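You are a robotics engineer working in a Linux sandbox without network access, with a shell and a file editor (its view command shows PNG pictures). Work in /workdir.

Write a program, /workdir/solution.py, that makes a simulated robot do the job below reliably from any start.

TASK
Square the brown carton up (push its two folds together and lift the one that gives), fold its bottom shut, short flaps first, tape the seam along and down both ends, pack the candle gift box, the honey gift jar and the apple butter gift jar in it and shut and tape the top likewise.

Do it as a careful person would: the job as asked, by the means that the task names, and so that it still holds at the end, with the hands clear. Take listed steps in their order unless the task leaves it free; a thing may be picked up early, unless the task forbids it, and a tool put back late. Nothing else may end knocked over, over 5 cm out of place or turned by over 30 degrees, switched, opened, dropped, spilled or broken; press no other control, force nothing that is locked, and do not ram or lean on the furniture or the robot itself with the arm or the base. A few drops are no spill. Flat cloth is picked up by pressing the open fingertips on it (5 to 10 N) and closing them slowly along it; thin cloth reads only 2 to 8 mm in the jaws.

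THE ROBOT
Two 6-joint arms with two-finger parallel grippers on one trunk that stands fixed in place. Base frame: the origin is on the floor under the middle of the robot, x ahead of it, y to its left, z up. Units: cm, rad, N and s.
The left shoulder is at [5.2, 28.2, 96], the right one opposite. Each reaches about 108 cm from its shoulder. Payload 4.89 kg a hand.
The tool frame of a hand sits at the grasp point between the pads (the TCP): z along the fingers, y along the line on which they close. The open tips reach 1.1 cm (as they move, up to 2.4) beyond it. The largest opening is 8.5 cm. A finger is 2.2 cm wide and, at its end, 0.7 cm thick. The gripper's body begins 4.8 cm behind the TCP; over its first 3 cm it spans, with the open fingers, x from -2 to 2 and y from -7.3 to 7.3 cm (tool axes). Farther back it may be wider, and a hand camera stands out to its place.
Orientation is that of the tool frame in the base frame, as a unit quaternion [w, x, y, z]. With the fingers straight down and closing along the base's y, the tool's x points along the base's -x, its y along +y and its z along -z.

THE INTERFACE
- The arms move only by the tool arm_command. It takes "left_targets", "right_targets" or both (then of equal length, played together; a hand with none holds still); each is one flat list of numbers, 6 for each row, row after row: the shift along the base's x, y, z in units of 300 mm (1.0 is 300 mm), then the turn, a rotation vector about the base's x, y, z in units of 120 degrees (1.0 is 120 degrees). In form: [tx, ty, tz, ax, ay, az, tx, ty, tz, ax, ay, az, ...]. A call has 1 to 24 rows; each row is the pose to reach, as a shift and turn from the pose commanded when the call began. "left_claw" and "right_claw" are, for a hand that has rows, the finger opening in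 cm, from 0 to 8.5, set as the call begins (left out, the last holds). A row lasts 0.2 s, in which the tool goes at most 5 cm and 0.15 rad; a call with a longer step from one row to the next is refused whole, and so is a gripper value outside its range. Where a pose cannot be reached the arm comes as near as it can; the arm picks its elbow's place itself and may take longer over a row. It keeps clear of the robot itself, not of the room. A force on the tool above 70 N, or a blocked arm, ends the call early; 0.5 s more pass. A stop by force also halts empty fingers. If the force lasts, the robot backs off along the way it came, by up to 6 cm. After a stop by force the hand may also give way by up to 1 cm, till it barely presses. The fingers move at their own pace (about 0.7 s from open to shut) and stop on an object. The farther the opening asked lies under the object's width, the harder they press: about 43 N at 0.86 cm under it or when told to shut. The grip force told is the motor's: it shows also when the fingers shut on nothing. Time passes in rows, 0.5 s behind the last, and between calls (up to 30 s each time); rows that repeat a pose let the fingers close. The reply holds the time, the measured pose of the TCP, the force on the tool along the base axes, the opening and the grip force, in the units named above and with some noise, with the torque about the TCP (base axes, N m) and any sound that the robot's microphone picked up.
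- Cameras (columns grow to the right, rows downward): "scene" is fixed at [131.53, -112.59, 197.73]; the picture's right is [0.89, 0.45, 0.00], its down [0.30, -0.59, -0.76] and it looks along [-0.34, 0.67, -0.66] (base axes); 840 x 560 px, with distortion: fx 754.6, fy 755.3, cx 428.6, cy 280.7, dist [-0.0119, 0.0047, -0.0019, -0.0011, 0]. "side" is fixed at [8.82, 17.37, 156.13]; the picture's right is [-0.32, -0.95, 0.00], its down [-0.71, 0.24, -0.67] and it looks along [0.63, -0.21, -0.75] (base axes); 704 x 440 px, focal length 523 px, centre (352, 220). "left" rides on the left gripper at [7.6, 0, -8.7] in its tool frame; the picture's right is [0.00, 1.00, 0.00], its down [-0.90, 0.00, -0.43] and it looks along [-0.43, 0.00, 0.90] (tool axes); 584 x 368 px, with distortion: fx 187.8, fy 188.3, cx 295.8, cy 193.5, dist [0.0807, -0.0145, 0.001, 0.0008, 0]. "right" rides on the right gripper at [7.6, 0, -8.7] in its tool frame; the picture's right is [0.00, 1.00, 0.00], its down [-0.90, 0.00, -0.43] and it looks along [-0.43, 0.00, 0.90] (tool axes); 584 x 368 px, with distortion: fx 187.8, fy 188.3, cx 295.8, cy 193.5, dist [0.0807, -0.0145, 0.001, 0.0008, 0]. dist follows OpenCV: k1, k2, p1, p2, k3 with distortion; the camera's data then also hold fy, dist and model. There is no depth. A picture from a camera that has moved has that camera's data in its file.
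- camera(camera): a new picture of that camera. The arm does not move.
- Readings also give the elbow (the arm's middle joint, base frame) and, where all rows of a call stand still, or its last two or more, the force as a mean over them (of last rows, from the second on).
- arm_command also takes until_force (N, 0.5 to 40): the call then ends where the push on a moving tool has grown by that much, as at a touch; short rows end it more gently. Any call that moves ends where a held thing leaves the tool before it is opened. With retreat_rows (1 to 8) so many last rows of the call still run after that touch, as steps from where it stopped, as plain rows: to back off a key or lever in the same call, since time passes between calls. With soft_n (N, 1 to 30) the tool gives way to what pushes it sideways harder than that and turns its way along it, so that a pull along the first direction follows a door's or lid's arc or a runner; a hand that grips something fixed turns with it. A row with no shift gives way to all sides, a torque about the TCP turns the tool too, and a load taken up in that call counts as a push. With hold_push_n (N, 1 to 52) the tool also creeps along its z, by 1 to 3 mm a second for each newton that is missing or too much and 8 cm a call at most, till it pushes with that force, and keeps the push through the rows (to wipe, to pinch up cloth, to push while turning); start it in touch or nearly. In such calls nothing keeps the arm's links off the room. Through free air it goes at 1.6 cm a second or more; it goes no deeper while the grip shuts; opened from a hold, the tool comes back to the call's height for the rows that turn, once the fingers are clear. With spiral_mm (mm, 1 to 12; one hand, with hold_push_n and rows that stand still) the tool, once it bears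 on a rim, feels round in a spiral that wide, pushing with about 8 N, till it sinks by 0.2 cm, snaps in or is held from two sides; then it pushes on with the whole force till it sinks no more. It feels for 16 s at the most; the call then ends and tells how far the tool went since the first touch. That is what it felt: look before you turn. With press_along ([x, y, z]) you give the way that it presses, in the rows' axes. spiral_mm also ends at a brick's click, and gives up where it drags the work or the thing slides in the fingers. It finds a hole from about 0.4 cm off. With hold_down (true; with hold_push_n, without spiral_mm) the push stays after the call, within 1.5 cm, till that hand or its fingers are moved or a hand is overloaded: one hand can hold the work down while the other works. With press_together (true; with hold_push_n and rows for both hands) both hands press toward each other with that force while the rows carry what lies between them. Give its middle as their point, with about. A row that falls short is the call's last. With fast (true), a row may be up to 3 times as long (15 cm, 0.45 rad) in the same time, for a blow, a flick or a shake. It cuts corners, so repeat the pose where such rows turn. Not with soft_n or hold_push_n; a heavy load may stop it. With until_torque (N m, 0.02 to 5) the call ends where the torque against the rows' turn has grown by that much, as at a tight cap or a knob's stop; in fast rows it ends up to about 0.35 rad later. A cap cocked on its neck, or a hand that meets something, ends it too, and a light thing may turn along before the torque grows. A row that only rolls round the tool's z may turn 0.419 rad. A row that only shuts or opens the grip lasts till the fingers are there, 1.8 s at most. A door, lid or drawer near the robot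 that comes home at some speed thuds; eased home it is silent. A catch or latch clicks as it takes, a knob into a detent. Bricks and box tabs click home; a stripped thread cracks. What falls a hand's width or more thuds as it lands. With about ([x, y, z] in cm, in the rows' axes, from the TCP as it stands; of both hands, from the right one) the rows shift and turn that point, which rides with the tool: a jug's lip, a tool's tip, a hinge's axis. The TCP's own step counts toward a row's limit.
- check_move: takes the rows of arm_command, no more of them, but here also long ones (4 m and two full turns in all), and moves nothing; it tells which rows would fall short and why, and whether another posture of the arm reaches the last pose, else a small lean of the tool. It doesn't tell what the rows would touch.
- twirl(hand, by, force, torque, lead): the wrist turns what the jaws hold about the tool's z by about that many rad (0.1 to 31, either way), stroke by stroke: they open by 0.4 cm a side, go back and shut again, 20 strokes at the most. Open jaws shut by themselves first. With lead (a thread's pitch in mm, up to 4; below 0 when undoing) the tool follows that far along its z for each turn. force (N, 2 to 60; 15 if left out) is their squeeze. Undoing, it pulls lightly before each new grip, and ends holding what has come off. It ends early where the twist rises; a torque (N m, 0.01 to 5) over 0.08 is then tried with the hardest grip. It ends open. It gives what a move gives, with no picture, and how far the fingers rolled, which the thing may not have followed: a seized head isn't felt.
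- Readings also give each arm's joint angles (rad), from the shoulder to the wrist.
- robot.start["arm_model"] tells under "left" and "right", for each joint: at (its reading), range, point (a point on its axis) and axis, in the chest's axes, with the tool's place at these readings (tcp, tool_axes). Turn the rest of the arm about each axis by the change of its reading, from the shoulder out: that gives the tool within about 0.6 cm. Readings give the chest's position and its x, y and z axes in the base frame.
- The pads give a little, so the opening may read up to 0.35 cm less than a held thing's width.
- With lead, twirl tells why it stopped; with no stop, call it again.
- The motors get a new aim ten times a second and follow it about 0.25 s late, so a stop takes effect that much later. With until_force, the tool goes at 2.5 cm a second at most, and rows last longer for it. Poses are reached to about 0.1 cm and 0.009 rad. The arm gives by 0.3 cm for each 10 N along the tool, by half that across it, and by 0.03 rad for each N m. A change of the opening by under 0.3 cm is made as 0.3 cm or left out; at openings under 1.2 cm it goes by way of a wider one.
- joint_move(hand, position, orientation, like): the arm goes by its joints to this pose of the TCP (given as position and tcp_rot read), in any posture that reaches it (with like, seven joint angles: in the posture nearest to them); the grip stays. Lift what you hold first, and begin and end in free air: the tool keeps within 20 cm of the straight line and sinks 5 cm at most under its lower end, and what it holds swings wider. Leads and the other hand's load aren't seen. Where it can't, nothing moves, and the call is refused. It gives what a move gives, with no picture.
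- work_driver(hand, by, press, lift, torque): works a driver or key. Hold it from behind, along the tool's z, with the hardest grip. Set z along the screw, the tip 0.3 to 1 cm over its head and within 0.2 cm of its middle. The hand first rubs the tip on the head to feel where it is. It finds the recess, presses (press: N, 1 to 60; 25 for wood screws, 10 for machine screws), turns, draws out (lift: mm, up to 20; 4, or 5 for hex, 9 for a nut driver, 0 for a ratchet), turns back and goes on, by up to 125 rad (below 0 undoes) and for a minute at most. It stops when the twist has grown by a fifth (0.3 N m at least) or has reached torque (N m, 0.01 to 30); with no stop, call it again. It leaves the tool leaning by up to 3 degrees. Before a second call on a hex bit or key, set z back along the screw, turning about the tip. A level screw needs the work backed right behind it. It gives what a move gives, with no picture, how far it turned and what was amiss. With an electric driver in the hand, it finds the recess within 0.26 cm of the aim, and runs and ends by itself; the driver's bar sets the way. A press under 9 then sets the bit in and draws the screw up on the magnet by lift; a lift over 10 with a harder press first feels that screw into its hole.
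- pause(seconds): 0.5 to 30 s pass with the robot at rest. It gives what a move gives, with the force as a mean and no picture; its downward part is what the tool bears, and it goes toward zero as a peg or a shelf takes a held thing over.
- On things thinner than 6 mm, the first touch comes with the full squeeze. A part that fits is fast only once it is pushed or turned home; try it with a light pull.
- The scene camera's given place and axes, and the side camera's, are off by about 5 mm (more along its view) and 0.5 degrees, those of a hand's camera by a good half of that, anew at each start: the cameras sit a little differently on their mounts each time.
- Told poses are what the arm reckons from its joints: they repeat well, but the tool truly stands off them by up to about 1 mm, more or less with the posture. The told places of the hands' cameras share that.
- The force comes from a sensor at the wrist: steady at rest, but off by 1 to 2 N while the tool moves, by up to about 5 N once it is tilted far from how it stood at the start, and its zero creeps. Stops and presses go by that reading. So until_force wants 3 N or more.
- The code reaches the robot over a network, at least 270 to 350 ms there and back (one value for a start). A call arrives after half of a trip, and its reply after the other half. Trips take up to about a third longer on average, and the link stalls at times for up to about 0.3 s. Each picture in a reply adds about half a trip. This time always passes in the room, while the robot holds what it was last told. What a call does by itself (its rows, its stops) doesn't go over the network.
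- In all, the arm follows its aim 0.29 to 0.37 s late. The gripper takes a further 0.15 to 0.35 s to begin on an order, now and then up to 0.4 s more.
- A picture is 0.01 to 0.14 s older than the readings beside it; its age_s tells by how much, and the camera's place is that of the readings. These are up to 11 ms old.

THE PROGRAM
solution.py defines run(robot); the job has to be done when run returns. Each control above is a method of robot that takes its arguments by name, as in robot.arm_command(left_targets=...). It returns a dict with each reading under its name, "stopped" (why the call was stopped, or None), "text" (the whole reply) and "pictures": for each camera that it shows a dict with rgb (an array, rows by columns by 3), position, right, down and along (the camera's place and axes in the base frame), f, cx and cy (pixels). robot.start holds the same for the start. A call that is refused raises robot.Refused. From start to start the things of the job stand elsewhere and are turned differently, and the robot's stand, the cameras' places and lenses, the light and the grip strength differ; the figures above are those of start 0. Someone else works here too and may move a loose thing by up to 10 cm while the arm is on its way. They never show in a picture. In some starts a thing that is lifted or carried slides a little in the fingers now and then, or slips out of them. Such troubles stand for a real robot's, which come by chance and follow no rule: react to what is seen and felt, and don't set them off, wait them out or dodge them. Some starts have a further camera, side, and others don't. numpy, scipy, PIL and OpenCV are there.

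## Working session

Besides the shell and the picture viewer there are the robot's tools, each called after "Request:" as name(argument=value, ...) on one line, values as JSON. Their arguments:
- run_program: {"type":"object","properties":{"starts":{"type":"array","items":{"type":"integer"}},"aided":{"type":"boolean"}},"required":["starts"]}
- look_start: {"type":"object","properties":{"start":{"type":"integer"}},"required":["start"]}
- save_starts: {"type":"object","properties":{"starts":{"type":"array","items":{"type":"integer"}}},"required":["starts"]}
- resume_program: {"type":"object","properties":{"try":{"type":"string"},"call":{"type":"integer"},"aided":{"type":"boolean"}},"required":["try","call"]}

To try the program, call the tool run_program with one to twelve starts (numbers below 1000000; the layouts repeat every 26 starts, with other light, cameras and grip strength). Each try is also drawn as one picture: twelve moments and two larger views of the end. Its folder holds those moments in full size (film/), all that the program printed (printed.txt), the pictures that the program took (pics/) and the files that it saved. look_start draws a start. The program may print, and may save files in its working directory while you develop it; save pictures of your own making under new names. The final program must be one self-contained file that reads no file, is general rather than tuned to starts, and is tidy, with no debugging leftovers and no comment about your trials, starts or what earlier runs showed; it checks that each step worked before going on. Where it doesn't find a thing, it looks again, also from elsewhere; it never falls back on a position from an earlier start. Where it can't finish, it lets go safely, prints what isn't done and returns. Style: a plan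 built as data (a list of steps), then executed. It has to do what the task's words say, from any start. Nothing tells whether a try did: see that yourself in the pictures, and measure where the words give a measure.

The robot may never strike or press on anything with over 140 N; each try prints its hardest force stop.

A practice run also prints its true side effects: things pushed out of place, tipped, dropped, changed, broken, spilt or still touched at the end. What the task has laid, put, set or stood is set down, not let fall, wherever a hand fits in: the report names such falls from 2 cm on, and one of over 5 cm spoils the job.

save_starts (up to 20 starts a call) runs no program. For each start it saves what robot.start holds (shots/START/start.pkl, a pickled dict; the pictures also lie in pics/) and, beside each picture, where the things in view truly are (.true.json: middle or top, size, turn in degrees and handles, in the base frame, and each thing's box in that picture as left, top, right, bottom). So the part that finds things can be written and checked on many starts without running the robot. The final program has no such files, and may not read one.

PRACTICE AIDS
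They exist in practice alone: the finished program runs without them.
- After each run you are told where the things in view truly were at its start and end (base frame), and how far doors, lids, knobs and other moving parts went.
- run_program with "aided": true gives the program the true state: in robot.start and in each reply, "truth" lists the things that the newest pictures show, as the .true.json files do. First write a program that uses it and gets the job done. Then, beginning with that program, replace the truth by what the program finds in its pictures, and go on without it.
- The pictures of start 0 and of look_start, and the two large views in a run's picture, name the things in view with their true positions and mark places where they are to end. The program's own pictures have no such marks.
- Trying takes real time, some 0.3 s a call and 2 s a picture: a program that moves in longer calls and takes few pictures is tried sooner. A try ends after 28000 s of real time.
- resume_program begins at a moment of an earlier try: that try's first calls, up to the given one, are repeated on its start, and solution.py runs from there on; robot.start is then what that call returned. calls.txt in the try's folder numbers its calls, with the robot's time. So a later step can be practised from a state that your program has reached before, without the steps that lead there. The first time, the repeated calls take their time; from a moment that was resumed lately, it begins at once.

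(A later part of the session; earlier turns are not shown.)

```bash
cd /workdir && dev/b.sh final && python3 tmp/tidy.py; wc solution.py; cp solution.py tmp/solution_120.py; cat src/1_base.py src/2_arms.py
```

```text
once: []
undefined: set()
long: [] lines 2427
[]
  2427  14599 122197 solution.py
"""Makes up a flat carton, tapes its bottom, packs three gifts in it and tapes its top.

Lengths are in cm and forces in N. Angles are in degrees, but for joint angles and the size of rows (rad).
"""
import copy
import itertools
import math
import re
from collections import namedtuple
from functools import partial

import cv2
import numpy as np
from scipy.optimize import minimize
from scipy.spatial.transform import Rotation

HANDS = ('left', 'right')
UP = np.array([0.0, 0.0, 1.0])
TABLE = 74.0

# The carton: half its inside length and width, the height of its walls, the length of its flaps, its board.
HALF_LENGTH, HALF_WIDTH, WALL, FLAP, BOARD = 11.0, 7.5, 11.1, 7.5, 0.35
HALF_TUBE = WALL / 2 + FLAP
HALF_FLAT = HALF_LENGTH + HALF_WIDTH + 0.1
END = HALF_LENGTH + BOARD
SIDE = HALF_WIDTH + BOARD


class Trouble(Exception):
    """Something did not work; the step may be tried again."""


class Jammed(Trouble):
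    """Flaps have caught on something."""


class Cramped(Trouble):
    """A hand has no room where it is needed."""


class Slipped(Trouble):
    """What a hand held has moved in its fingers or left them."""


# ---------------------------------------------------------------- geometry

Pose = namedtuple('Pose', 'p R')


def vec(*parts):
    return np.array(parts, float)


def norm(v):
    return float(np.linalg.norm(v))


def unit(v):
    return v / norm(v)


def cos(angle):
    return math.cos(math.radians(angle))


def sin(angle):
    return math.sin(math.radians(angle))


def wrap(angle, period=360.0):
    return (angle + period / 2) % period - period / 2


def heading(yaw):
    return vec(cos(yaw), sin(yaw), 0)


def bearing(v):
    return math.degrees(math.atan2(v[1], v[0]))


def cross(a, b):
    return vec(a[1] * b[2] - a[2] * b[1], a[2] * b[0] - a[0] * b[2], a[0] * b[1] - a[1] * b[0])


def spin(axis, angle):
    return Rotation.from_rotvec(axis * math.radians(angle)).as_matrix()


def twist(before, after):
    """The rotation vector that takes one orientation to the other."""
    return Rotation.from_matrix(after @ before.T).as_rotvec()


def frame(z, x):
    """The orientation with this z axis and its x axis as near to x as can be."""
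    z = unit(z)
    x = unit(x - z * (x @ z))
    return np.column_stack([x, cross(z, x), z])


def moved(pose, shift):
    return Pose(pose.p + shift, pose.R)


def lifted(poses, height):
    return {hand: moved(pose, UP * height) for hand, pose in poses.items()}


def ramp(value, low, high):
    return np.clip((value - low) / (high - low), 0, 1)


def climb(score, state, scales, limits, stride, finest):
    """Changes one number of the state at a time, in ever finer strides, for as long as the score grows."""
    best = score(state)
    while stride >= finest:
        before = best
        for index, sign in itertools.product(range(len(state)), (1, -1)):
            while True:
                trial = state.copy()
                trial[index] += sign * stride * scales[index]
                value = score(trial) if limits[index][0] <= trial[index] <= limits[index][1] else -math.inf
                if value <= best + 1e-5:
                    break
                state, best = trial, value
        if best < before + 1e-3:
            stride /= 2
    return state


class Spot:
    """A place on the table with a heading: u runs along it, v to its left."""

    def __init__(self, x, y, yaw=0.0):
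        self.p, self.yaw = vec(x, y, TABLE), yaw
        self.u, self.v = heading(yaw), heading(yaw + 90)
        self.axes = np.array([self.u, self.v, UP])

    def at(self, u=0.0, v=0.0, z=0.0):
        return self.p + vec(u, v, z) @ self.axes

    def world(self, points):
        return self.p + np.asarray(points) @ self.axes

    def local(self, points):
        return (points - self.p) @ self.axes.T

    def step(self, u=0.0, v=0.0, yaw=0.0):
        return Spot(*self.at(u, v)[:2], self.yaw + yaw)

    def toward(self, other, share):
        return Spot(*(self.p + (other.p - self.p) * share)[:2], self.yaw + wrap(other.yaw - self.yaw) * share)

    def near(self, other, distance, angle=180.0):
        return norm(other.p - self.p) <= distance and abs(wrap(other.yaw - self.yaw)) <= angle


# ---------------------------------------------------------------- a model of the arms

SHOULDER = vec(6, -42, 96)
UPPER_ARM, FOREARM, WRIST_ASIDE, WRIST_AHEAD, TOOL = 42.5, 39.2, 13.4, 10.0, 24.2
FINGER_REACH = 109.0
JOINT_RANGE = np.array([[-2.96, 2.96], [-1.65, 1.95], [-1.0, 2.77], [-1.15, 4.76], [0.15, 2.96], [-3.05, 3.05]])
MIRROR = {'right': np.eye(3), 'left': np.diag([1.0, -1.0, 1.0])}
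EYE = vec(7.6, 0, -8.7)
ARM_BALLS = 18
HAND_BALLS = np.array([(0, 0, -25.7, 4.5), (0, 0, -20, 4.3), (0, 0, -15, 4.0), (0, 0, -11, 4.0), (7.8, 0, -9.5, 2.6),
                       (-4, 0, -10, 2.6), (0, 4.5, -5.5, 2.6), (0, -4.5, -5.5, 2.6), (0, 3, 0, 2.0), (0, -3, 0, 2.0)])


def tip_reach(opening):
    """How far the fingertips stand beyond the TCP."""
    return float(np.interp(opening, [0, 3, 5, 7, 8.5], [2.4, 2.3, 2.05, 1.6, 1.1]))


def touching(point, normal, R, opening):
    """The pose in which the fingertips just touch a surface at this point."""
    facing = R.T @ normal
    clear = 1.1 * abs(facing[0]) + (opening / 2 + 0.7) * abs(facing[1])
    return Pose(point - R[:, 2] * tip_reach(opening) + normal * clear, R)


def joints(hand, pose):
    """The joint angles for a pose (the left arm as the right one's mirror image) and the room left, in cm."""
    mirror = MIRROR[hand]
    x, z = mirror @ pose.R[:, 0], mirror @ pose.R[:, 2]
    wrist = mirror @ pose.p - TOOL * z - SHOULDER
    pan = math.atan2(wrist[1], wrist[0]) - math.asin(min(1.0, WRIST_ASIDE / math.hypot(wrist[0], wrist[1])))
    ahead, beside = vec(math.cos(pan), math.sin(pan), 0), vec(-math.sin(pan), math.cos(pan), 0)
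    pitch = math.atan2(-(z @ ahead), -z[2])
    link = ahead * math.cos(pitch) - UP * math.sin(pitch)
    out, high = (wrist - WRIST_AHEAD * link) @ ahead, wrist[2] - WRIST_AHEAD * link[2]
    span = math.hypot(out, high)
    elbow = math.acos(max(-1.0, min(1.0, (span ** 2 - UPPER_ARM ** 2 - FOREARM ** 2) / (2 * UPPER_ARM * FOREARM))))
    lift = math.atan2(out, high) - math.atan2(FOREARM * math.sin(elbow), UPPER_ARM + FOREARM * math.cos(elbow))
    q = vec(pan, lift, elbow, (lift + elbow - pitch + 1.33) % math.tau - 1.33,
            math.acos(max(-1.0, min(1.0, z @ beside))), math.atan2(cross(x, link) @ z, -link @ x))
    to_limit = min((q - JOINT_RANGE[:, 0]).min(), (JOINT_RANGE[:, 1] - q).min())
    return q, min(UPPER_ARM + FOREARM - span, 25 * to_limit)


def room(hand, *poses):
    return min(joints(hand, pose)[1] for pose in poses)


def body(hand, q, load=()):
    """The tool's pose at these joint angles, and balls (x, y, z, radius) that cover the arm, hand and load."""
    ahead, beside = vec(math.cos(q[0]), math.sin(q[0]), 0), vec(-math.sin(q[0]), math.cos(q[0]), 0)
    pitch = q[1] + q[2] - q[3]
    link = ahead * math.cos(pitch) - UP * math.sin(pitch)
    elbow = SHOULDER + UPPER_ARM * (ahead * math.sin(q[1]) + UP * math.cos(q[1]))
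    wrist = elbow + FOREARM * (ahead * math.sin(q[1] + q[2]) + UP * math.cos(q[1] + q[2]))
    z = beside * math.cos(q[4]) - math.sin(q[4]) * (ahead * math.sin(pitch) + UP * math.cos(pitch))
    x = -link * math.cos(q[5]) - cross(z, link) * math.sin(q[5])
    mirror = MIRROR[hand]
    pose = Pose(mirror @ (wrist + WRIST_AHEAD * link + WRIST_ASIDE * beside + TOOL * z), frame(mirror @ z, mirror @ x))
    arm = [(*(SHOULDER + (elbow - SHOULDER) * k + 13.8 * beside), 6.2) for k in (0, 0.25, 0.5, 0.75, 1.0)]
    arm += [(*point, 6.2) for point in (SHOULDER, elbow, elbow + 6 * beside)]
    arm += [(*(elbow + (wrist - elbow) * k + 0.7 * beside), 4.5) for k in (0.2, 0.36, 0.52, 0.68, 0.84)]
    arm += [(*(wrist + k * beside), 4.5) for k in (-1.5, 4, 9)]
    arm += [(*(wrist + WRIST_ASIDE * beside + k * link), 4.5) for k in (-1.5, 4)]
    arm, tool = np.array(arm), np.array([*HAND_BALLS, *load])
    arm[:, :3] = arm[:, :3] @ mirror
    tool[:, :3] = pose.p + tool[:, :3] @ pose.R.T
    return pose, np.vstack([arm, tool])


def arm_gap(one, other):
    """The room between two arms' balls, beyond what the robot keeps free by itself."""
    distance = np.linalg.norm(one[:, None, :3] - other[None, :, :3], axis=2)
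    return float((distance - one[:, None, 3] - other[None, :, 3]).min()) - 3.0


def within_reach(hand, pose):
    """The pose, drawn in toward the shoulder as far as is needed to reach it."""
    inward = unit((MIRROR[hand] @ SHOULDER - pose.p) * vec(1, 1, 0))
    for distance in range(0, 40, 2):
        if joints(hand, moved(pose, inward * distance))[0][2] > 0.35:
            break
    return moved(pose, inward * distance)


def outward(hand, point):
    """The level direction in which this arm points when it reaches for the point."""
    offset = MIRROR[hand] @ point - SHOULDER
    return MIRROR[hand] @ heading(bearing(offset) - math.degrees(math.asin(min(1.0, WRIST_ASIDE / norm(offset[:2])))))


def swept(hand, pose, shift):
    """The pose, shifted over the table and turned along with the arm, so that the wrist need not roll."""
    turn = bearing(outward(hand, pose.p + shift)) - bearing(outward(hand, pose.p))
    return Pose(pose.p + shift, spin(UP, turn) @ pose.R)


def leaning(direction, tilt):
    """Fingers down but tilted toward a direction, with the camera on the opposite side."""
    return frame(direction * sin(tilt) - UP * cos(tilt), -direction * cos(tilt) - UP * sin(tilt))


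def camera_over(R):
    """The same fingers with the camera on the other side."""
    return R @ np.diag([-1.0, -1.0, 1.0])


def aside(hand, turn=0.0):
    """Where a hand waits that has nothing to do: before its shoulder, or turned outward from there."""
    place = SHOULDER + 49 * heading(-turn) + UP * 12
    return Pose(MIRROR[hand] @ place, leaning(MIRROR[hand] @ heading(-turn), 0))


def overlook(hand, point, distance, short=0.0):
    """A pose from which the hand's camera, aimed this far short of a point, sees it from above, past the fingers."""
    point = point - short * outward(hand, point)
    direction = outward(hand, point)
    for tilt in range(0, 51, 5):
        R = leaning(direction, tilt)
        pose = Pose(point - (R[:, 2] - 0.1 * R[:, 0]) * distance - R @ EYE, R)
        if room(hand, pose) > 2:
            break
    return within_reach(hand, pose)


# ---------------------------------------------------------------- moving the arms

def between(start, goal, count):
    turn = twist(start.R, goal.R)
    return [Pose(start.p + (goal.p - start.p) * k / count, Rotation.from_rotvec(turn * k / count).as_matrix() @ start.R)
            for k in range(1, count + 1)]


def rows_needed(start, goal, step, turn):
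    return max(1, math.ceil(max(norm(goal.p - start.p) / step, norm(twist(start.R, goal.R)) / turn) - 1e-6))


class Arms:
    """Both arms, with the poses that they were last told to take."""

    def __init__(self, robot, bench):
        self.robot, self.bench, self.reply = robot, bench, robot.start
        self.aim = {hand: self.pose(hand) for hand in HANDS}
        self.held, self.load = dict.fromkeys(HANDS), dict.fromkeys(HANDS, ())
        self.heard, self.lost = '', {}

    def pose(self, hand):
        w, x, y, z = self.reply[hand + '_tcp_rot']
        return Pose(vec(*self.reply[hand + '_position']), Rotation.from_quat([x, y, z, w]).as_matrix())

    def force(self, hand):
        return vec(*self.reply[hand + '_contact_force'])

    def opening(self, hand):
        return self.reply[hand + '_grip_width']

    def holds(self, hand):
        return self.opening(hand) > 1.2 and self.reply[hand + '_grip_force'] > 3

    def take_reply(self, reply):
        self.reply = reply
        self.heard += ' '.join(re.findall(r'heard:.*', reply['text']))
        for hand in HANDS:
            if self.held[hand] and not self.holds(hand):
                kind = self.held[hand]
                self.lose(hand, kind)
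                raise Slipped(f'the {kind.name} has slipped from the {hand} hand')

    def lose(self, hand, kind):
        """Keeps which hand lost a thing and where, until it is taken again."""
        self.held[hand], self.load[hand] = None, ()
        self.lost[kind.name] = hand, Spot(*self.pose(hand).p[:2]).p

    def wait(self, seconds):
        self.take_reply(self.robot.pause(seconds=seconds))

    def play(self, paths, claws=None, until=None):
        """Plays rows of poses, as many for each hand. Tells whether a touch of `until` newtons ended them."""
        count, done = len(next(iter(paths.values()))), 0
        extras = {hand + '_claw': float(opening) for hand, opening in (claws or {}).items()}
        while done < count:
            call = dict(extras, until_force=until) if until else dict(extras)
            for hand, path in paths.items():
                start = self.aim[hand]
                call[hand + '_targets'] = [float(x) for pose in path[done:done + 24]
                                           for x in (*(pose.p - start.p) / 30, *twist(start.R, pose.R) * 3 / math.tau)]
            try:
                reply = self.robot.arm_command(**call)
            except self.robot.Refused as refusal:
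                raise Trouble(f'a move was refused: {refusal}')
            self.reply, extras = reply, {}
            stopped, short = reply['stopped'], 'out of reach' in reply['text']
            self.aim.update({hand: path[done:done + 24][-1] for hand, path in paths.items()})
            self.aim.update({hand: self.pose(hand) for hand in (HANDS if stopped else paths if short else ())})
            self.take_reply(reply)
            if stopped and until and 'force on the tool changed' in stopped:
                return True
            if stopped and 'left the tool' not in stopped:
                raise Trouble(f'an arm was stopped: {stopped}')
            if stopped:
                done += max(int(re.search(r'row (\d+)', stopped)[1]) - 1, 0)
            else:
                done += 24
                if short and any(norm(self.aim[hand].p - path[:done][-1].p) > 0.7 for hand, path in paths.items()):
                    raise Trouble('a pose was out of reach')
        return False

    def move(self, *stations, step=3.0, turn=0.12, claws=None, until=None, gently=True):
        """Goes straight through stations, each with a pose for one hand or both; gently with a thing in hand."""
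        last = {hand: self.aim[hand] for hand in stations[0]}
        paths = {hand: [] for hand in last}
        if gently and any(self.held[hand] for hand in last):
            step, turn = min(step, 1.5), min(turn, 0.06)
        for station in stations:
            count = max(rows_needed(last[hand], station[hand], step, turn) for hand in last)
            for hand in last:
                paths[hand] += between(last[hand], station[hand], count)
            last = station
        return self.play(paths, claws, until)

    def shift(self, hand, by, **options):
        return self.move({hand: moved(self.aim[hand], by)}, **options)

    def feel(self, hand, by, force=4.0):
        """Goes slowly until the hand touches something, and tells where that was."""
        if not self.shift(hand, by, step=0.3, until=force):
            raise Trouble(f'the {hand} hand did not meet what it felt for')
        return self.aim[hand].p

    def approach(self, *stations):
        """Goes where nothing should be in the way, and stops if something is."""
        if self.move(*stations, step=0.5, turn=0.04, until=7.0):
            raise Trouble('a hand met something on its way')

    def grip(self, hand, kind, opening, width, load, slack=0.7):
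        """Shuts the fingers on a thing of this width; the load is given as balls in the tool's frame."""
        self.play({hand: [self.aim[hand]] * 4}, {hand: opening})
        if not self.holds(hand) or abs(self.opening(hand) - width) > slack:
            self.lose(hand, kind)
            self.release(hand, 8.5)
            raise Trouble(f'the {hand} hand did not get hold of the {kind.name}')
        self.held[hand], self.load[hand] = kind, load
        self.lost.pop(kind.name, None)
        self.bench.note(kind.name, None)

    def release(self, hand, opening):
        self.held[hand], self.load[hand] = None, ()
        self.play({hand: [self.aim[hand]] * 3}, {hand: opening})

    def headroom(self, hand, pose):
        return self.bench.headroom(body(hand, joints(hand, pose)[0], self.load[hand])[1])

    def raised(self, hand, pose):
        """The pose, as much higher as is needed to keep the arm off what is on the table."""
        choices = [pose, *(within_reach(hand, moved(pose, UP * height)) for height in range(3, 31, 3))]
        return next((choice for choice in choices if self.headroom(hand, choice) > 0), choices[-1])

    def lift(self, hand, height):
        """Lifts a hand and what it holds by this much, or as far as is needed to clear what stands next to it."""
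        self.move({hand: self.raised(hand, moved(self.aim[hand], UP * height))}, step=1.5)

    def back_off(self, hand):
        """Lifts a hand clear of whatever it was at."""
        pose = self.aim[hand]
        if self.held[hand] and self.headroom(hand, pose) > 1.5:
            return
        if pose.p[2] < TABLE + 32:
            self.move({hand: within_reach(hand, moved(pose, UP * min(TABLE + 32 - pose.p[2], 12)))}, step=1.5)

    def unload(self, hand):
        """Lowers what a hand still holds where it is, and lets go once that bears on something."""
        if self.held[hand]:
            self.feel(hand, UP * (TABLE + 1 - self.aim[hand].p[2]))
            self.release(hand, 8.5)
            self.back_off(hand)

    def swing(self, hand, goal, opening, turn=0.12):
        """Goes by the joints, which turns the wrist whichever way its limits allow."""
        start, end = joints(hand, self.aim[hand])[0], joints(hand, goal)[0]
        self.move(*({hand: body(hand, q)[0]} for q in np.linspace(start, end, 12)[1:-1]), {hand: goal},
                  turn=turn, claws={hand: opening})

    def route(self, goals, level, order):
        """Joint angles, row by row, that lead to the goals by way of the given height."""
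        now = {hand: joints(hand, self.aim[hand])[0] for hand in HANDS}
        legs = {}
        for hand, goal in goals.items():
            high = [within_reach(hand, moved(pose, UP * (level - pose.p[2]))) if pose.p[2] < level else pose
                    for pose in (self.aim[hand], goal)]
            legs[hand] = [joints(hand, pose)[0] for pose in (*high, goal)]
        steps = [(0, HANDS)] + [(1, hands) for hands in order] + [(2, HANDS)]
        rows = []
        for leg, hands in steps:
            target = {hand: legs[hand][leg] if hand in hands and hand in goals else now[hand] for hand in HANDS}
            change = {hand: target[hand] - now[hand] for hand in HANDS}
            count = math.ceil(max(np.abs(change[hand] * (3, 2.5, 1.5, 1, 1, 0.8)).max() for hand in HANDS) / 0.1)
            rows += [{hand: now[hand] + change[hand] * k / count for hand in HANDS} for k in range(1, count + 1)]
            now = target
        return rows

    def clearance(self, row, hands):
        """The room between the arms, and between those of these hands and what is on the table."""
        balls = {hand: body(hand, row[hand], self.load[hand])[1] for hand in HANDS}
        return vec(arm_gap(*balls.values()), min(self.bench.headroom(balls[hand]) for hand in hands))

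    def free_route(self, goals):
        """The lowest route that leaves enough room, or failing that the roomiest; None if even that is too tight."""
        first, last = (self.clearance({hand: joints(hand, poses.get(hand, self.aim[hand]))[0] for hand in HANDS}, goals)
                       for poses in ({}, goals))
        if last[0] < -1.5:
            return None
        wanted = np.minimum(np.minimum(first, last) - 0.3, 3.0)
        orders = [[HANDS], [['left'], ['right']], [['right'], ['left']]] if len(goals) == 2 else [[HANDS]]
        best = -math.inf, None
        for level, order in itertools.product((0, 14, 22, 30, 38, 46), orders):
            rows = self.route(goals, TABLE + level, order)
            clear = np.min([last, *(self.clearance(row, goals) for row in rows[::2])], axis=0)
            if (clear >= wanted).all():
                return rows
            best = max(best, ((clear - np.minimum(wanted, 0)).min(), rows), key=lambda choice: choice[0])
        return best[1] if best[0] > -1 else None

    def travel(self, goals, claws=None):
        """Takes one hand or both to poses in free air, round the other arm and over what is on the table."""
        if min(room(hand, goal) for hand, goal in goals.items()) < 0:
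            raise Trouble('a pose is out of reach')
        for goals in (goals, *({hand: goals.get(hand, aside(hand, turn)) for hand in HANDS} for turn in (0, 40))):
            rows = self.free_route(goals)
            if rows is not None:
                break
        else:
            raise Trouble('there is no free way for the arms')
        self.move(*({hand: body(hand, row[hand])[0] for hand in goals} for row in rows[:-1]), goals, goals,
                  step=4.5, turn=0.14, claws=claws)
        self.aim.update({hand: self.pose(hand) for hand in goals})
```

```bash
cd /workdir && sed -n 1,330p src/8b_gun.py
```

```text
# ---------------------------------------------------------------- handling the tape gun

# A drag: where the gun lies, which of its points is drawn which way, the fingers' poses, and where it lies after.
Drag = namedtuple('Drag', 'worth start rank way first last after')


def over_grip(grip, distance=9.0):
    """The pose from which the fingers come over the handle."""
    return moved(grip, grip.R @ (GUN_GRIP.R[2] * distance - (0, 0, 3)))


def poised(pose):
    """The pose from which the fingertips come down on a point."""
    return moved(pose, UP * 4 - pose.R[:, 2] * 4)


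def laying_poses(spot, grip):
    """The hand on the roll, leaning the gun so far over that it sinks onto its plate at this spot, and drawn back."""
    flat = gun_grip_pose(GUN, spot, grip)
    rim, turn = spot.world(ROLL) + ROLL_RADIUS * flat.R[:, 2], spin(cross(UP, flat.R[:, 2]), 40)
    return [Pose(rim + turn @ (flat.p - back * flat.R[:, 2] - rim), turn @ flat.R) for back in (0, 9)]


def tipping_poses(spot, side):
    """Shut fingertips coming down on one side of a gun on edge, then pushing it on and upward, as it tilts."""
    points = [spot.at(ROLL[0], side * v, z) for v, z in ((8, 16), (8, 8.3), (4, 8.3), (0, 10.4), (-5, 10.4))]
    for tilt in range(0, 56, 5):
        R = leaning(outward('right', points[1]), tilt)
        poses = [Pose(point - R[:, 2] * tip_reach(0), R) for point in points]
        if room('right', *poses) > 2.5:
            break
    return poses


def flipping_poses(spot):
    """The hand on the end of the handle: raising it until the gun hangs, and, rolled over, laying it down again."""
    up = [Pose(spot.at(u, 0, z), camera_over(leaning(spot.u, tilt)))
          for u, z, tilt in ((-3, 3.3, 45), (-1, 14, 45), (9, 31, 50))]
    down = [Pose(spot.at(u, 0, z), leaning(spot.u, tilt))
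            for u, z, tilt in ((9, 31, 50), (11, 29.5, 62), (3, 20, 50), (-1.5, 12, 40), (-3, 3.6, 30))]
    return up, down


def gun_stations(kind, spot):
    """What the right hand has to reach in order to take the gun, or to turn it over, where it lies."""
    if kind is GUN_PLATE_UP:
        up, down = flipping_poses(spot)
        swung = [(0, beside, 18, 6.0) for beside in (-14, 14)]
        stations = [Station({'right': pose}) for pose in (up[0], up[-1], down[1], down[-1])]
        return stations + [Station({'right': down[0]}, swung)]
    grip = gun_grip_pose(kind, spot)
    return [Station({'right': pose}) for pose in (grip, over_grip(grip))]


def drag_points(kind, spot):
    """Points on a lying gun by which to drag it: the end of the handle, the roll, its near rim, the roller."""
    mirror = vec(1, 1 if kind is GUN else -1, 1)
    roll = ROLL * mirror + UP * 5.3
    rim = roll - 4.5 * spot.axes @ outward('right', spot.world(roll))
    return [vec(-5, 0, 4.6), roll, rim, ROLLER * mirror + UP * 5.8]


def dragged(spot, point, way, length):
    """Where the gun comes to lie when a point of it is drawn along a heading."""
    lever, yaw = 0.8 * (point[:2] - (11, 0)), spot.yaw
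    for _ in range(length):
        yaw += math.degrees((lever[0] * sin(way - yaw) - lever[1] * cos(way - yaw)) / (25 + lever @ lever))
    return Spot(*(spot.world(point) + heading(way) * length)[:2], yaw).step(*-point[:2])


def slid_grip(slide):
    """The hand in the gun's frame after the roll has shifted by slide[:3] and the gun has pitched about it."""
    R = spin(vec(0, 1, 0), 5 * slide[3])
    return Pose(ROLL + R @ (GUN_GRIP.p - ROLL) - slide[:3], R @ GUN_GRIP.R)


class TapeGun:
    """Fetches the tape gun with the right hand however it lies, follows it in the fingers, and puts it back."""
    AROUND = ('table', GUN.name)

    def __init__(self, arms, eyes, planner, carton):
        self.arms, self.eyes, self.planner, self.carton, self.bench = arms, eyes, planner, carton, planner.bench
        self.home, self.grip, self.first_sight, self.slide = None, GUN_GRIP, np.zeros(4), np.zeros(4)
        self.drags, self.misses, self.dangles = [], [], False

    def look(self):
        return self.eyes.inspect(lambda match: self.eyes.look_over('right', match.spot.at(9), 33), *GUNS)

    def clearance(self, spot):
        """The room that a gun lying at this spot has to the table's edge and to other things."""
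        to_edge = self.planner.support(spot.step(8), 12, 3)
        return min(to_edge, self.bench.headroom(carpet(spot.step(9), 16, 6), self.AROUND))

    def ease(self, kind, spot):
        """The room that there is to take the gun, or to turn it over, at a spot; none where that has failed twice."""
        if sum(spot.near(miss, 6, 25) for miss in self.misses) > 1:
            return 0.0
        return self.planner.margins(gun_stations(kind, spot), self.AROUND).min()

    def finger_on(self, point):
        """Shut fingertips on a point, as upright and as far beyond it as they can reach."""
        choices = []
        for beyond, tilt, turn in itertools.product((0.5, 0.1, -0.3), range(20, 71, 3), (-9, 9, -14, 14)):
            way = spin(UP, turn) @ outward('right', point)
            pose = touching(point + way * (1.1 * cos(tilt) + beyond), UP, camera_over(leaning(way, tilt)), 0)
            choices.append((min(room('right', pose), 1.2) + 0.5 * beyond, pose))
        return max(choices, key=lambda choice: choice[0])[1]

    def in_vain(self, spot, rank, way):
        """Whether much the same drag has been tried and has left the gun where it is."""
        return any(spot.near(old.start, 1.0, 4) and rank == old.rank and cos(way - old.way) > 0.7 for old in self.drags)

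    def best_drag(self, kind, spot):
        """The drag that helps most, if there is any."""
        def has_room(pose):
            return self.planner.margins([Station({'right': pose})], self.AROUND)[0] > 0.1

        choices = []
        for rank, point in enumerate(drag_points(kind, spot)):
            first = self.finger_on(spot.world(point))
            ways = [way for way in range(0, 360, 15) if not self.in_vain(spot, rank, way)]
            lengths = (4, 8, 13, 19) if has_room(first) and has_room(poised(first)) else ()
            for way, length in itertools.product(ways, lengths):
                after, last = dragged(spot, point, way, length), swept('right', first, heading(way) * length)
                if has_room(last):
                    halfway = self.clearance(dragged(spot, point, way, length // 2))
                    lack = min(self.clearance(after) - 3, 0) + min(halfway - min(self.clearance(spot), 0), 0)
                    worth = min(self.ease(kind, after), 4) + 3 * lack - 0.05 * length - 0.3 * rank
                    choices.append(Drag(worth, spot, rank, way, first, last, after))
        return max(choices, key=lambda choice: choice.worth, default=None)

    def drag(self, kind, spot):
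        arms, drag = self.arms, self.best_drag(kind, spot)
        if not drag:
            raise Cramped('the tape gun is out of reach')
        arms.travel({'right': poised(drag.first)}, {'right': 0})
        arms.move({'right': moved(drag.first, UP * 2)}, step=1.5)
        early = arms.feel('right', -UP * 4, force=6)[2] - drag.first.p[2]
        if early > -1.5:
            self.drags.append(drag)
            arms.shift('right', -UP * 0.4)
            arms.move({'right': moved(drag.last, UP * (early - 0.4))}, step=0.6)
            self.eyes.expect(kind, drag.after)
        arms.shift('right', UP * 6 - drag.first.R[:, 2] * 2, step=1.5)

    def room_over(self, *poses):
        """The room that the hand has in these poses and just above them."""
        stations = [Station({'right': moved(pose, UP * height)}) for pose in poses for height in (0, 6)]
        return self.planner.margins(stations, self.AROUND).min()

    def hold_on_roll(self, kind, spot):
        """The best grip on the roll of a gun on edge, and the pose for it, leaning sideways if that is needed."""
        choices = []
        for grip, lean in itertools.product(ROLL_GRIPS, range(-24, 25, 6)):
            pose = gun_grip_pose(kind, spot, grip)
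            pose = Pose(pose.p, spin(spot.u, lean) @ pose.R)
            choices.append((min(self.room_over(pose), 1.5) - abs(lean) / 40, grip, pose))
        return max(choices, key=lambda choice: choice[0])[1:]

    def place_to_lay(self, grip):
        """The roomiest spot to lay the gun down from a grip on its roll, and to take it by its handle."""
        free = (self.bench.inset > 8) & (depth_inside(self.bench.heights(self.AROUND) <= 0) > 8)
        places = [place for place in Bench.CELLS[::5, ::5][free[::5, ::5]] if norm(place - SHOULDER) < FINGER_REACH]
        choices = []
        for place, yaw in itertools.product(places, range(0, 360, 30)):
            spot = Spot(*place[:2], yaw).step(*-ROLL[:2])
            if self.clearance(spot) > 1:
                least = min(self.room_over(*laying_poses(spot, grip)), self.clearance(spot))
                choices.append((min(least, 4) + 0.3 * min(self.ease(GUN, spot), 4), least, spot))
        choices = [choice for choice in choices if choice[1] > 0.5]
        if not choices:
            raise Cramped('there is no room to lay the tape gun down')
        return max(choices, key=lambda choice: choice[0])[2]

    def lay_down(self, kind, spot):
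        """Takes a gun that stands on edge by its roll, and lays it on its plate where there is room."""
        arms, (grip, pose) = self.arms, self.hold_on_roll(kind, spot)
        goal = self.place_to_lay(grip)
        leaning_over, drawn_back = laying_poses(goal, grip)
        arms.travel({'right': moved(pose, UP * 6)}, {'right': 8.5})
        arms.approach({'right': pose})
        arms.grip('right', kind, 4.0, 2 * GUN_HALF_WIDTH + 0.4, gun_load(grip), slack=1.4)
        try:
            arms.lift('right', 4)
            arms.travel({'right': moved(leaning_over, UP * 6)})
            self.eyes.expect(GUN, goal)
        finally:
            if arms.held['right']:
                arms.feel('right', -UP * (arms.aim['right'].p[2] - TABLE - 5))
                arms.release('right', 8.5)
                arms.lose('right', GUN)
        arms.shift('right', drawn_back.p - leaning_over.p, step=1.0)

    def tip(self, spot):
        """Pushes a gun that stands on edge over, to the side from which it can best be dragged on."""
        choices = []
        for side, kind in ((1, GUN), (-1, GUN_PLATE_UP)):
            poses, after = tipping_poses(spot, side), spot.step(0, -9 * side)
            margins = self.planner.margins([Station({'right': pose}) for pose in poses], self.AROUND)
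            if min(*margins, self.clearance(after)) > 0:
                drag = self.best_drag(kind, after)
                choices.append((drag.worth if drag else -math.inf, poses, kind, after))
        if not choices:
            raise Cramped('the tape gun is out of reach')
        _, (above, beside, *through), kind, after = max(choices, key=lambda choice: choice[0])
        self.arms.travel({'right': above}, {'right': 0})
        self.arms.approach({'right': beside})
        self.arms.move(*({'right': pose} for pose in through), step=0.5, until=12)
        self.arms.lift('right', 6)
        self.eyes.expect(kind, after)

    def look_closely(self, kind):
        def look(match):
            return self.eyes.look_from({'right': over_grip(gun_grip_pose(kind, match.spot))})

        return self.eyes.inspect(look, kind, tolerance=2.0).spot

    def close_on(self, kind, grip, opening, load):
        self.misses.append(self.eyes.spot(kind))
        self.arms.travel({'right': over_grip(grip)}, {'right': 6})
        self.arms.move({'right': over_grip(grip, 4)})
        self.arms.approach({'right': grip})
        self.arms.grip('right', kind, opening, 2.2, load)
        self.misses.clear()

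    def flip(self):
        """Turns over a gun that lies plate up. Held lightly by the end of its handle, it pivots in the fingers."""
        spot = self.look_closely(GUN_PLATE_UP)
        up, down = flipping_poses(spot)
        self.close_on(GUN_PLATE_UP, up[0], 1.7, ())
        try:
            self.arms.move(*({'right': pose} for pose in up[1:]), step=1.0, turn=0.05)
            self.arms.swing('right', down[0], 1.7, turn=0.08)
            self.arms.move(*({'right': pose} for pose in down[1:]), step=0.7, turn=0.05)
        finally:
            self.arms.release('right', 6)
        self.arms.shift('right', UP * 8 - spot.u * 4)
        self.eyes.expect(GUN, spot)

    def improve(self, kind, spot):
        """Takes one step toward a gun that lies on its plate with room at its handle."""
        self.arms.travel({'left': aside('left')})
        if kind is GUN_PLATE_UP and self.ease(kind, spot) > 1.0:
            self.flip()
        elif kind in (GUN, GUN_PLATE_UP):
            self.drag(kind, spot)
        elif self.room_over(self.hold_on_roll(kind, spot)[1]) > 0:
            self.lay_down(kind, spot)
        else:
            self.tip(spot)

    def make_ready(self, needed=1.0):
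        """Rights the gun and moves it until the hand has the needed room at its handle. Tells how it lies then."""
        for _ in range(12):
            kind, spot = self.look()[:2]
            if kind in (GUN, GUN_ON_NOSE) and self.ease(kind, spot) > needed:
                return kind
            try:
                self.improve(kind, spot)
            except Cramped:
                if not self.carton.give_way(GUN.name):
                    raise
        raise Trouble('the tape gun does not come to lie where it can be taken')

    def sight(self):
        """How the gun sits in the fingers by the hand's camera, in the terms of slid_grip."""
        hand, view = self.arms.pose('right'), self.eyes.take('right')[0]
        parts = (HUB, TAPE._replace(look='held tape'), HANDLE._replace(points=np.maximum(HANDLE.points, (2, -9, -9))))

        def misfit(slide):
            grip = slid_grip(slide)
            shape = [Part(part.look, hand.p + (part.points - grip.p) @ grip.R @ hand.R.T) for part in parts]
            return -sum(float((mask * votes).sum()) for mask, votes in view.outline(shape))

        slide = np.zeros(4)
        for size in (1.0, 0.3):
            options = {'initial_simplex': slide + size * np.eye(5, 4, -1), 'xatol': 0.01, 'fatol': 1.0}
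            slide = minimize(misfit, slide, method='Nelder-Mead', options=options).x
        return slide

    def follow(self):
        """Takes note if the gun has slid in the fingers. Tells whether they still hold it well enough for work."""
        slide = self.sight() - self.first_sight
        self.dangles = norm(slide[:3]) > 5.5 or abs(5 * slide[3]) > 25
        if self.dangles:
            return False
        if np.abs(slide - self.slide).max() > 0.4:
            before, after = slid_grip(self.slide), slid_grip(slide)
            self.slide, self.grip = slide, Pose(self.grip.p + after.p - before.p, after.R)
            self.arms.load['right'] = gun_load(self.grip)
        along, beside, high = self.grip.p - GUN_GRIP.p
        return -4.5 < along < 2 and abs(beside) < 0.8 and abs(high) < 1.0 and abs(5 * slide[3]) < 8

    def fallen(self):
        return GUN.name in self.arms.lost

    def take(self):
        kind = self.make_ready()
        spot = self.look_closely(kind) if kind is GUN else self.eyes.spot(kind)
        if not self.home or kind is GUN and not self.fallen() and not self.in_the_way():
            self.home = spot
        self.close_on(GUN, gun_grip_pose(kind, spot), 0, gun_load(GUN_GRIP))
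        self.grip, self.first_sight, self.slide = GUN_GRIP, self.sight(), np.zeros(4)
        self.arms.lift('right', 4)

    def resting_place(self):
        """Its home, or the nearest free spot to that where the hand can lay it down as it holds it now."""
        def worth(change):
            spot = self.home.step(*change)
            grip = gun_grip_pose(GUN, spot, self.grip)
            lack = min(room('right', grip, moved(grip, UP * 5)) - 0.3, 0) + min(self.clearance(spot) + 2, 0)
            return lack - 0.01 * norm(change * (1, 1, 0.3))

        return self.home.step(*climb(worth, vec(0, 0, 0), (1, 1, 3), [(-30, 30)] * 3, 8, 1))

    def carry_home(self):
        arms, spot = self.arms, self.resting_place()
        arms.travel({'right': moved(gun_grip_pose(GUN, spot, self.grip), UP * 5)})
        self.follow()
        grip = gun_grip_pose(GUN, spot, self.grip)
        arms.move({'right': moved(grip, UP * 2.5)}, step=1.0)
        arms.feel('right', -UP * 4.5, force=3.5)
        arms.release('right', 6)
        arms.shift('right', UP * 6 - grip.R[:, 2] * 4)
        self.eyes.expect(GUN, spot)

    def place_below(self, place):
        """A spot near this place with room to lay the gun plate up, and to turn it over afterward."""
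        below = Spot(*place[:2], bearing(outward('right', place))).step(-11)
```

```bash
cd /workdir && sed -n 330,610p src/8b_gun.py; cat src/9_plan.py
```

```text
        def worth(change):
            spot = below.step(*change)
            return min(self.clearance(spot), self.ease(GUN_PLATE_UP, spot), 6) - 0.02 * norm(change * (1, 1, 0.3))

        changes = [climb(worth, vec(0, beside, 0), (1, 1, 3), [(-50, 50)] * 3, 8, 2) for beside in (-35, 0, 35)]
        return below.step(*max(changes, key=worth))

    def let_down(self):
        """Stands a gun that hangs by the end of its handle on its roller, and lets it pivot down onto the table."""
        arms = self.arms
        arms.shift('right', UP * 8, step=0.5)
        spot = self.place_below(arms.aim['right'].p)
        arms.travel({'right': Pose(spot.at(11, 0, 35), leaning(spot.u, 50))})
        length = arms.feel('right', -UP * 20, force=3.5)[2] - TABLE
        path = [{'right': Pose(spot.at(u, 0, share * length), leaning(spot.u, tilt))}
                for u, share, tilt in ((5, 0.97, 60), (0, 0.68, 50), (-3.5, 0.4, 40), (-5, 0.13, 30))]
        arms.move(*path, step=0.7, turn=0.05, claws={'right': 1.7})
        arms.lose('right', GUN)
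        arms.release('right', 6)
        arms.shift('right', UP * 8 - spot.u * 4)

    def put_back(self):
        if self.arms.held['right'] is GUN:
            self.follow()
            if self.dangles:
                self.let_down()
            else:
                self.carry_home()

    def in_the_way(self):
        return np.linalg.norm((extent(self.eyes.known[GUN.name]) - self.planner.work.p)[:, :2], axis=1).min() < 27

    def clear_away(self):
        """Finds the gun if it has slipped from the hand, and takes it away if it lies near the carton."""
        self.put_back()
        if self.eyes.astray(GUN):
            self.eyes.hunt(*GUNS)
        if self.home and self.in_the_way():
            self.take()
            self.put_back()

    def tidy(self):
        """Lays the gun on its plate at its home again if it has fallen."""
        self.clear_away()
        if self.make_ready(-math.inf) is not GUN or self.fallen() and not self.eyes.spot(GUN).near(self.home, 4, 25):
            self.take()
            self.put_back()


# ---------------------------------------------------------------- reaching a gun that lies too far away

def rake_grip(box):
    """The right hand low on the near end of the candle box, so that the box lengthens the fingers."""
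    return Pose(box.at(-4.6, 0, 2.2), camera_over(leaning(box.u, 62)))


def pointing(place):
    """Heading away from the right shoulder, and a little aside, to keep the wrist off the end of its range."""
    return Spot(*place[:2], bearing(outward('right', place)) + 11)


def rake_pose(gun, gap=0.0):
    """The hand with the side of the box against the end of the gun's handle, and as far past it as the arm allows."""
    for beyond in np.arange(2.5, -0.6, -0.25):
        box = pointing(gun.at(-6.2, -1)).step(beyond - 6, -2.4 - gap)
        grip, edge, dip = rake_grip(box), box.at(6), spin(box.v, 9)
        pose = Pose(edge + UP * 1.5 + dip @ (grip.p - edge), dip @ grip.R)
        if room('right', pose) > 0.2:
            break
    return pose


class Rake:
    """Swings the gun's handle toward the robot with the candle box, if the fingers alone cannot get at the gun."""

    def __init__(self, arms, eyes, planner, gifts, gun):
        self.arms, self.eyes, self.planner, self.gifts, self.gun = arms, eyes, planner, gifts, gun

    def needed(self, gun):
        return self.gun.ease(GUN, gun) <= 1 and not self.gun.best_drag(GUN, gun)

    def suits(self, box):
        stations = [Station({'right': moved(rake_grip(box), UP * height)}) for height in (0, 8)]
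        return min(self.planner.margins(stations, without).min() - least
                   for without, least in (((CANDLES.name,), 0.1), (('table', CANDLES.name), 1.2))) > 0

    def take(self):
        """Lays the box so that it points away from the right shoulder, and takes it by its end. Tells the grip."""
        arms, gifts, width = self.arms, self.gifts, HANDLING[CANDLES.name].width
        gifts.recover(CANDLES)
        hand = gifts.hands_for(CANDLES)[0]
        box = next(filter(self.suits, map(pointing, self.planner.parkings(CANDLES, hand, -math.inf))), None)
        if box is None:
            raise Trouble('there is no place to take the candle box by its end')
        gifts.pick(hand, CANDLES)
        gifts.put_on_table(hand, CANDLES, box.p, [box.yaw])
        arms.travel({'left': aside('left', 40)})
        seen = self.eyes.inspect_from('right', moved(rake_grip(box), UP * 8 - box.u * 4), CANDLES)
        grip = rake_grip(Spot(*seen.p[:2], box.yaw + wrap(seen.yaw - box.yaw, 180)))
        arms.approach({'right': grip})
        load = [(*(seen.at(u, 0, 1.6) - grip.p) @ grip.R, 3.0) for u in (-3, 3)]
        arms.grip('right', CANDLES, width - 0.45, width, load)
        arms.shift('right', UP * 8)
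        return grip

    def swing(self, gun):
        track = [gun.step(11.7 + angle / 10, 0, -angle).step(-11) for angle in range(0, 46, 5)]
        self.arms.travel({'right': moved(rake_pose(gun, 1.5), UP * 7)})
        self.arms.approach({'right': rake_pose(gun, 1.5)})
        self.arms.move(*({'right': rake_pose(spot)} for spot in track), {'right': rake_pose(track[-1], 2)}, step=0.4)
        self.arms.shift('right', UP * 6)
        self.eyes.expect(GUN, track[-1])

    def fetch(self):
        if self.needed(self.eyes.spot(GUN)) and self.needed(self.gun.look().spot):
            if room('right', rake_pose(self.eyes.spot(GUN), 1.5)) < 0:
                raise Trouble('the tape gun is out of reach')
            grip = self.take()
            try:
                self.swing(self.eyes.spot(GUN))
            finally:
                if self.arms.held['right']:
                    self.gifts.set_down('right', CANDLES, grip, 4)
            self.arms.lose('right', CANDLES)
            if self.needed(self.gun.look().spot):
                raise Trouble('the tape gun has not come within reach')
        self.gifts.clear_the_way()


# ---------------------------------------------------------------- taping

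class Taper:
    """Lays a strip of tape over the carton's seam."""
    PRESS, HOLD, TAB, WAITING = 6.5, 17.0, 5.4, END + 13

    def __init__(self, arms, eyes, carton, gun):
        self.arms, self.eyes, self.carton, self.gun = arms, eyes, carton, gun

    def at(self, spot, *place):
        return {'right': roller_pose(spot, *place, self.gun.grip)}

    def check_hold(self):
        if not self.gun.follow():
            raise Slipped('the tape gun has slid too far in the fingers')

    def lane(self, spot):
        """The line on which the gun waits beyond the carton: away from the table's edge, if there is room."""
        def worth(inward):
            lane, planner = spot.step(0, inward), self.gun.planner
            waiting = Station(self.at(lane, self.WAITING, 0, 90, 0, 0), gun_load(self.gun.grip))
            to_edge = planner.support(lane.step(self.WAITING), 0, 16)
            return min(to_edge, planner.margins([waiting], ('table',))[0], 6) - 0.2 * inward

        return spot.step(0, max((0, 4, 8), key=worth))

    def gauge(self, spot):
        """Touches the table with the roller, to learn how far it stands from the hand."""
        self.arms.travel(self.at(spot, self.WAITING, 5, 90, 0, 0))
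        self.check_hold()
        self.arms.move(self.at(spot, self.WAITING, 2, 90, 0, 0), step=1.5)
        early = self.arms.feel('right', -UP * 4, force=3.5)[2] - self.at(spot, self.WAITING, 0, 90, 0, 0)['right'].p[2]
        self.gun.grip = moved(self.gun.grip, vec(-early, 0, 0))
        self.arms.shift('right', UP * 3)

    def shut_flaps(self, spot, hinge):
        self.arms.travel({'left': moved(straddle(spot, hinge, 30)[0], UP * 5)}, {'left': 8.5})
        for angle in (30, 40, 47, 55, 65, 80, 90):
            pose, opening = straddle(spot, hinge, angle)
            self.arms.move({'left': pose}, step=0.4, claws={'left': opening})

    def hold_down(self):
        """Presses the left hand on the shut flaps, firmly enough that the roller cannot push the carton away."""
        for _ in range(5):
            missing = self.HOLD - self.arms.force('left')[2]
            if missing < 3:
                return
            self.arms.shift('left', -UP * min(0.03 * missing, 0.4), step=0.3)

    def roll(self, spot, track, facing, rest, press):
        """Rolls along a face through (u, z, lean), adjusting the press to the force felt. Tells the last press."""
        normal = spot.u * cos(facing) + UP * sin(facing)
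        for u, z, lean in track:
            self.arms.move(self.at(spot, u, z, facing, press, lean), step=0.6, turn=0.08)
            press = float(np.clip(press + 0.5 * (self.PRESS - (self.arms.force('right') - rest) @ normal), -10, 30))
        return press

    def up_far_end(self, spot, top):
        """Sets the tape on the far end and rolls it up onto the top. Tells the force of the hanging gun."""
        arms, at, low = self.arms, partial(self.at, spot), top - self.TAB
        arms.move(at(END + 2.5, low, 0, 0, 0), step=2.0)
        self.check_hold()
        arms.move(at(END + 2.5, low, 0, 0, 0))
        rest = arms.force('right')
        far = END + (arms.feel('right', -spot.u * 4.5, force=3) - at(END, low, 0, 0, 0)['right'].p) @ spot.u
        self.check_hold()
        self.hold_down()
        self.roll(spot, [(far, z, 0) for z in (low, low, top - 4.3, top - 2.5, top - 1)], 0, rest, self.PRESS)
        arms.move(*(at(far - 0.45 + 0.45 * cos(facing), top - 0.45 + 0.45 * sin(facing), facing, self.PRESS, 0)
                    for facing in range(15, 91, 15)), step=0.25)
        return rest

    def along_seam(self, spot, top, rest):
        """Rolls along the top. Once the tape holds the flaps, the left hand makes room and pins the carton."""
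        arms, pin = self.arms, pin_pose(spot, top)
        press = self.roll(spot, [(u, top, 0) for u in (10, 8.5, 6, 3)], 90, rest, self.PRESS + 3)
        arms.shift('left', UP * 3, step=0.5)
        arms.shift('left', spot.v * 10 - spot.u * 8 + UP * 3)
        arms.swing('left', moved(pin, spot.v * 6 - spot.u * 5 + UP * 4), 0)
        arms.move({'left': moved(pin, UP * 1.5)})
        arms.move({'left': moved(pin, -UP * 0.9)}, step=0.3)
        track = [(u, top, lean) for u, lean in ((0, 8), (-3, 17), (-6, 25), (-8.5, 31), (-10.6, 35))]
        self.roll(spot, track, 90, rest, press)

    def down_near_end(self, spot, top, rest):
        """Takes the roller round the near edge without a load, rolls down, and tilts the gun until its blade cuts."""
        arms, at, near = self.arms, partial(self.at, spot), -END - 0.25
        arms.move(*(at(near + 0.2 + 0.2 * cos(facing), top - 0.1 + 0.2 * sin(facing), facing, 0, lean)
                    for facing, lean in ((90, 38), (120, 44), (150, 50), (180, 56))), step=0.4)
        for _ in range(5):
            arms.move(at(near, top - 1.1, 180, 0, 56), step=0.4)
            if (arms.force('right') - rest)[2] < 8:
                break
            near -= 0.35
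            arms.move(at(near + 0.35, top, 180, 0, 56), at(near, top, 180, 0, 56), step=0.4)
        track = [(near + 0.45, top - down, 56) for down in (1.4, 1.4, 2.4, 3.5, 4.6, self.TAB)]
        press = self.roll(spot, track, 180, arms.force('right'), self.PRESS)
        arms.heard = ''
        for lean in (52, 48, 46, *range(44, 37, -1)):
            arms.move(at(*track[-1][:2], 180, press - 3, lean), step=0.4)
            if 'snap' in arms.heard:
                break
        arms.shift('right', -spot.u * (4 if 'snap' in arms.heard else 14), step=1.0)

    def withdraw(self, spot, lane, top):
        """Takes the left hand off the carton, and the gun back over it, without lingering, to where it began."""
        self.arms.shift('left', UP * 4, step=1.0)
        self.arms.shift('left', spot.v * 12 + UP * 6)
        self.arms.move(self.at(spot, -END - 4, top + 5, 180, 0, 42), self.at(spot, END + 4, top + 5, 90, 0, 0),
                       self.at(lane, self.WAITING, top - 2, 90, 0, 0), self.at(lane, self.WAITING, 5, 90, 0, 0),
                       gently=False)

    def lay_strip(self, kind, spot, hinge):
        lane, top = self.lane(spot), hinge + 0.4
        self.gauge(lane)
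        self.shut_flaps(spot, hinge)
        self.hold_down()
        rest = self.up_far_end(spot, top)
        self.along_seam(spot, top, rest)
        self.down_near_end(spot, top, rest)
        self.eyes.expect(kind, spot, (90, 90, 90, 90))
        self.withdraw(spot, lane, top)

    def look_by_left(self, kind):
        return self.eyes.inspect(lambda match: self.eyes.look_from({'left': watch_poses(match)['left']}), kind).spot

    def tape(self, kind, hinge):
        if self.eyes.astray(GUN):
            self.carton.look(kind)
        self.gun.clear_away()
        spot = self.carton.settle(kind).spot
        if self.eyes.sees_tape(spot, hinge + 0.4):
            return
        self.gun.take()
        if not self.look_by_left(kind).near(spot, 1.5, 3):
            raise Trouble('the carton has moved')
        self.lay_strip(kind, spot, hinge)
        self.gun.put_back()
        if not self.eyes.sees_tape(self.carton.look(kind).spot, hinge + 0.4):
            raise Trouble('the tape does not run along the seam and down both ends')


# ---------------------------------------------------------------- the job

Step = namedtuple('Step', 'what do')
TRIES = 5


class Job:
    def __init__(self, robot):
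        self.bench = Bench()
        self.arms = Arms(robot, self.bench)
        self.eyes = Eyes(robot, self.arms, self.bench)
        self.planner = Planner(self.eyes, self.bench)
        self.carton = Carton(self.arms, self.eyes, self.planner)
        self.gifts = Gifts(self.arms, self.eyes, self.planner, self.carton)
        self.gun = TapeGun(self.arms, self.eyes, self.planner, self.carton)
        self.rake = Rake(self.arms, self.eyes, self.planner, self.gifts, self.gun)
        self.taper = Taper(self.arms, self.eyes, self.carton, self.gun)

    def plan(self):
        carton, gifts, taper = self.carton, self.gifts, self.taper
        return [Step('find the things', self.eyes.take_stock),
                Step('choose where to work', self.planner.choose),
                Step('clear the way', gifts.clear_the_way),
                Step('bring the tape gun within reach', self.rake.fetch),
                Step('square the carton', carton.square),
                Step('turn it bottom up', partial(carton.turn, TUBE, BOTTOM_UP, (SIDE, HALF_TUBE))),
                Step('fold the short bottom flaps', partial(carton.fold_short_flaps, BOTTOM_UP, BOTTOM_HINGE)),
                Step('fold the long bottom flaps', partial(carton.fold_long_flaps, BOTTOM_UP, BOTTOM_HINGE, 0)),
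                Step('tape the bottom', partial(taper.tape, BOTTOM_UP, BOTTOM_HINGE)),
                Step('lay the carton on its side', partial(carton.turn, BOTTOM_UP, LYING, (HALF_TUBE, SIDE))),
                Step('stand it on its bottom', partial(carton.turn, LYING, UPRIGHT, (SIDE, 6.3))),
                Step('spread the long top flaps', carton.spread_flaps),
                *(Step(f'pack the {kind.name}', partial(gifts.pack, kind)) for kind in GOODS),
                Step('fold the short top flaps', partial(carton.fold_short_flaps, UPRIGHT, TOP_HINGE)),
                Step('fold the long top flaps', partial(carton.fold_long_flaps, UPRIGHT, TOP_HINGE, -55)),
                Step('tape the top', partial(taper.tape, UPRIGHT, TOP_HINGE)),
                Step('leave the tape gun in order', self.gun.tidy),
                Step('take the hands away', partial(self.arms.travel, {hand: aside(hand) for hand in HANDS}))]

    def let_go(self, for_good=False):
        """Gets the hands clear, and sets down whatever they hold: for good, even where it does not belong."""
        actions = [partial(self.arms.back_off, hand) for hand in HANDS] + [self.gun.put_back, self.gifts.put_down_held]
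        actions += [partial(self.arms.unload, hand) for hand in HANDS if for_good]
        for action in actions:
            try:
                action()
            except Trouble as trouble:
                print(f'letting go: {trouble}')

    def attempt(self, step):
        for count in range(1, TRIES + 1):
            try:
                step.do()
                return True
            except Trouble as trouble:
                print(f'{step.what}: {trouble}')
                self.let_go(for_good=count == TRIES)
        return False


def run(robot):
    job = Job(robot)
    plan = job.plan()
    for index, step in enumerate(plan):
        if not job.attempt(step):
            print('Not done: ' + '; '.join(left.what for left in plan[index:]))
            return
    print('The carton is packed and taped.')
```

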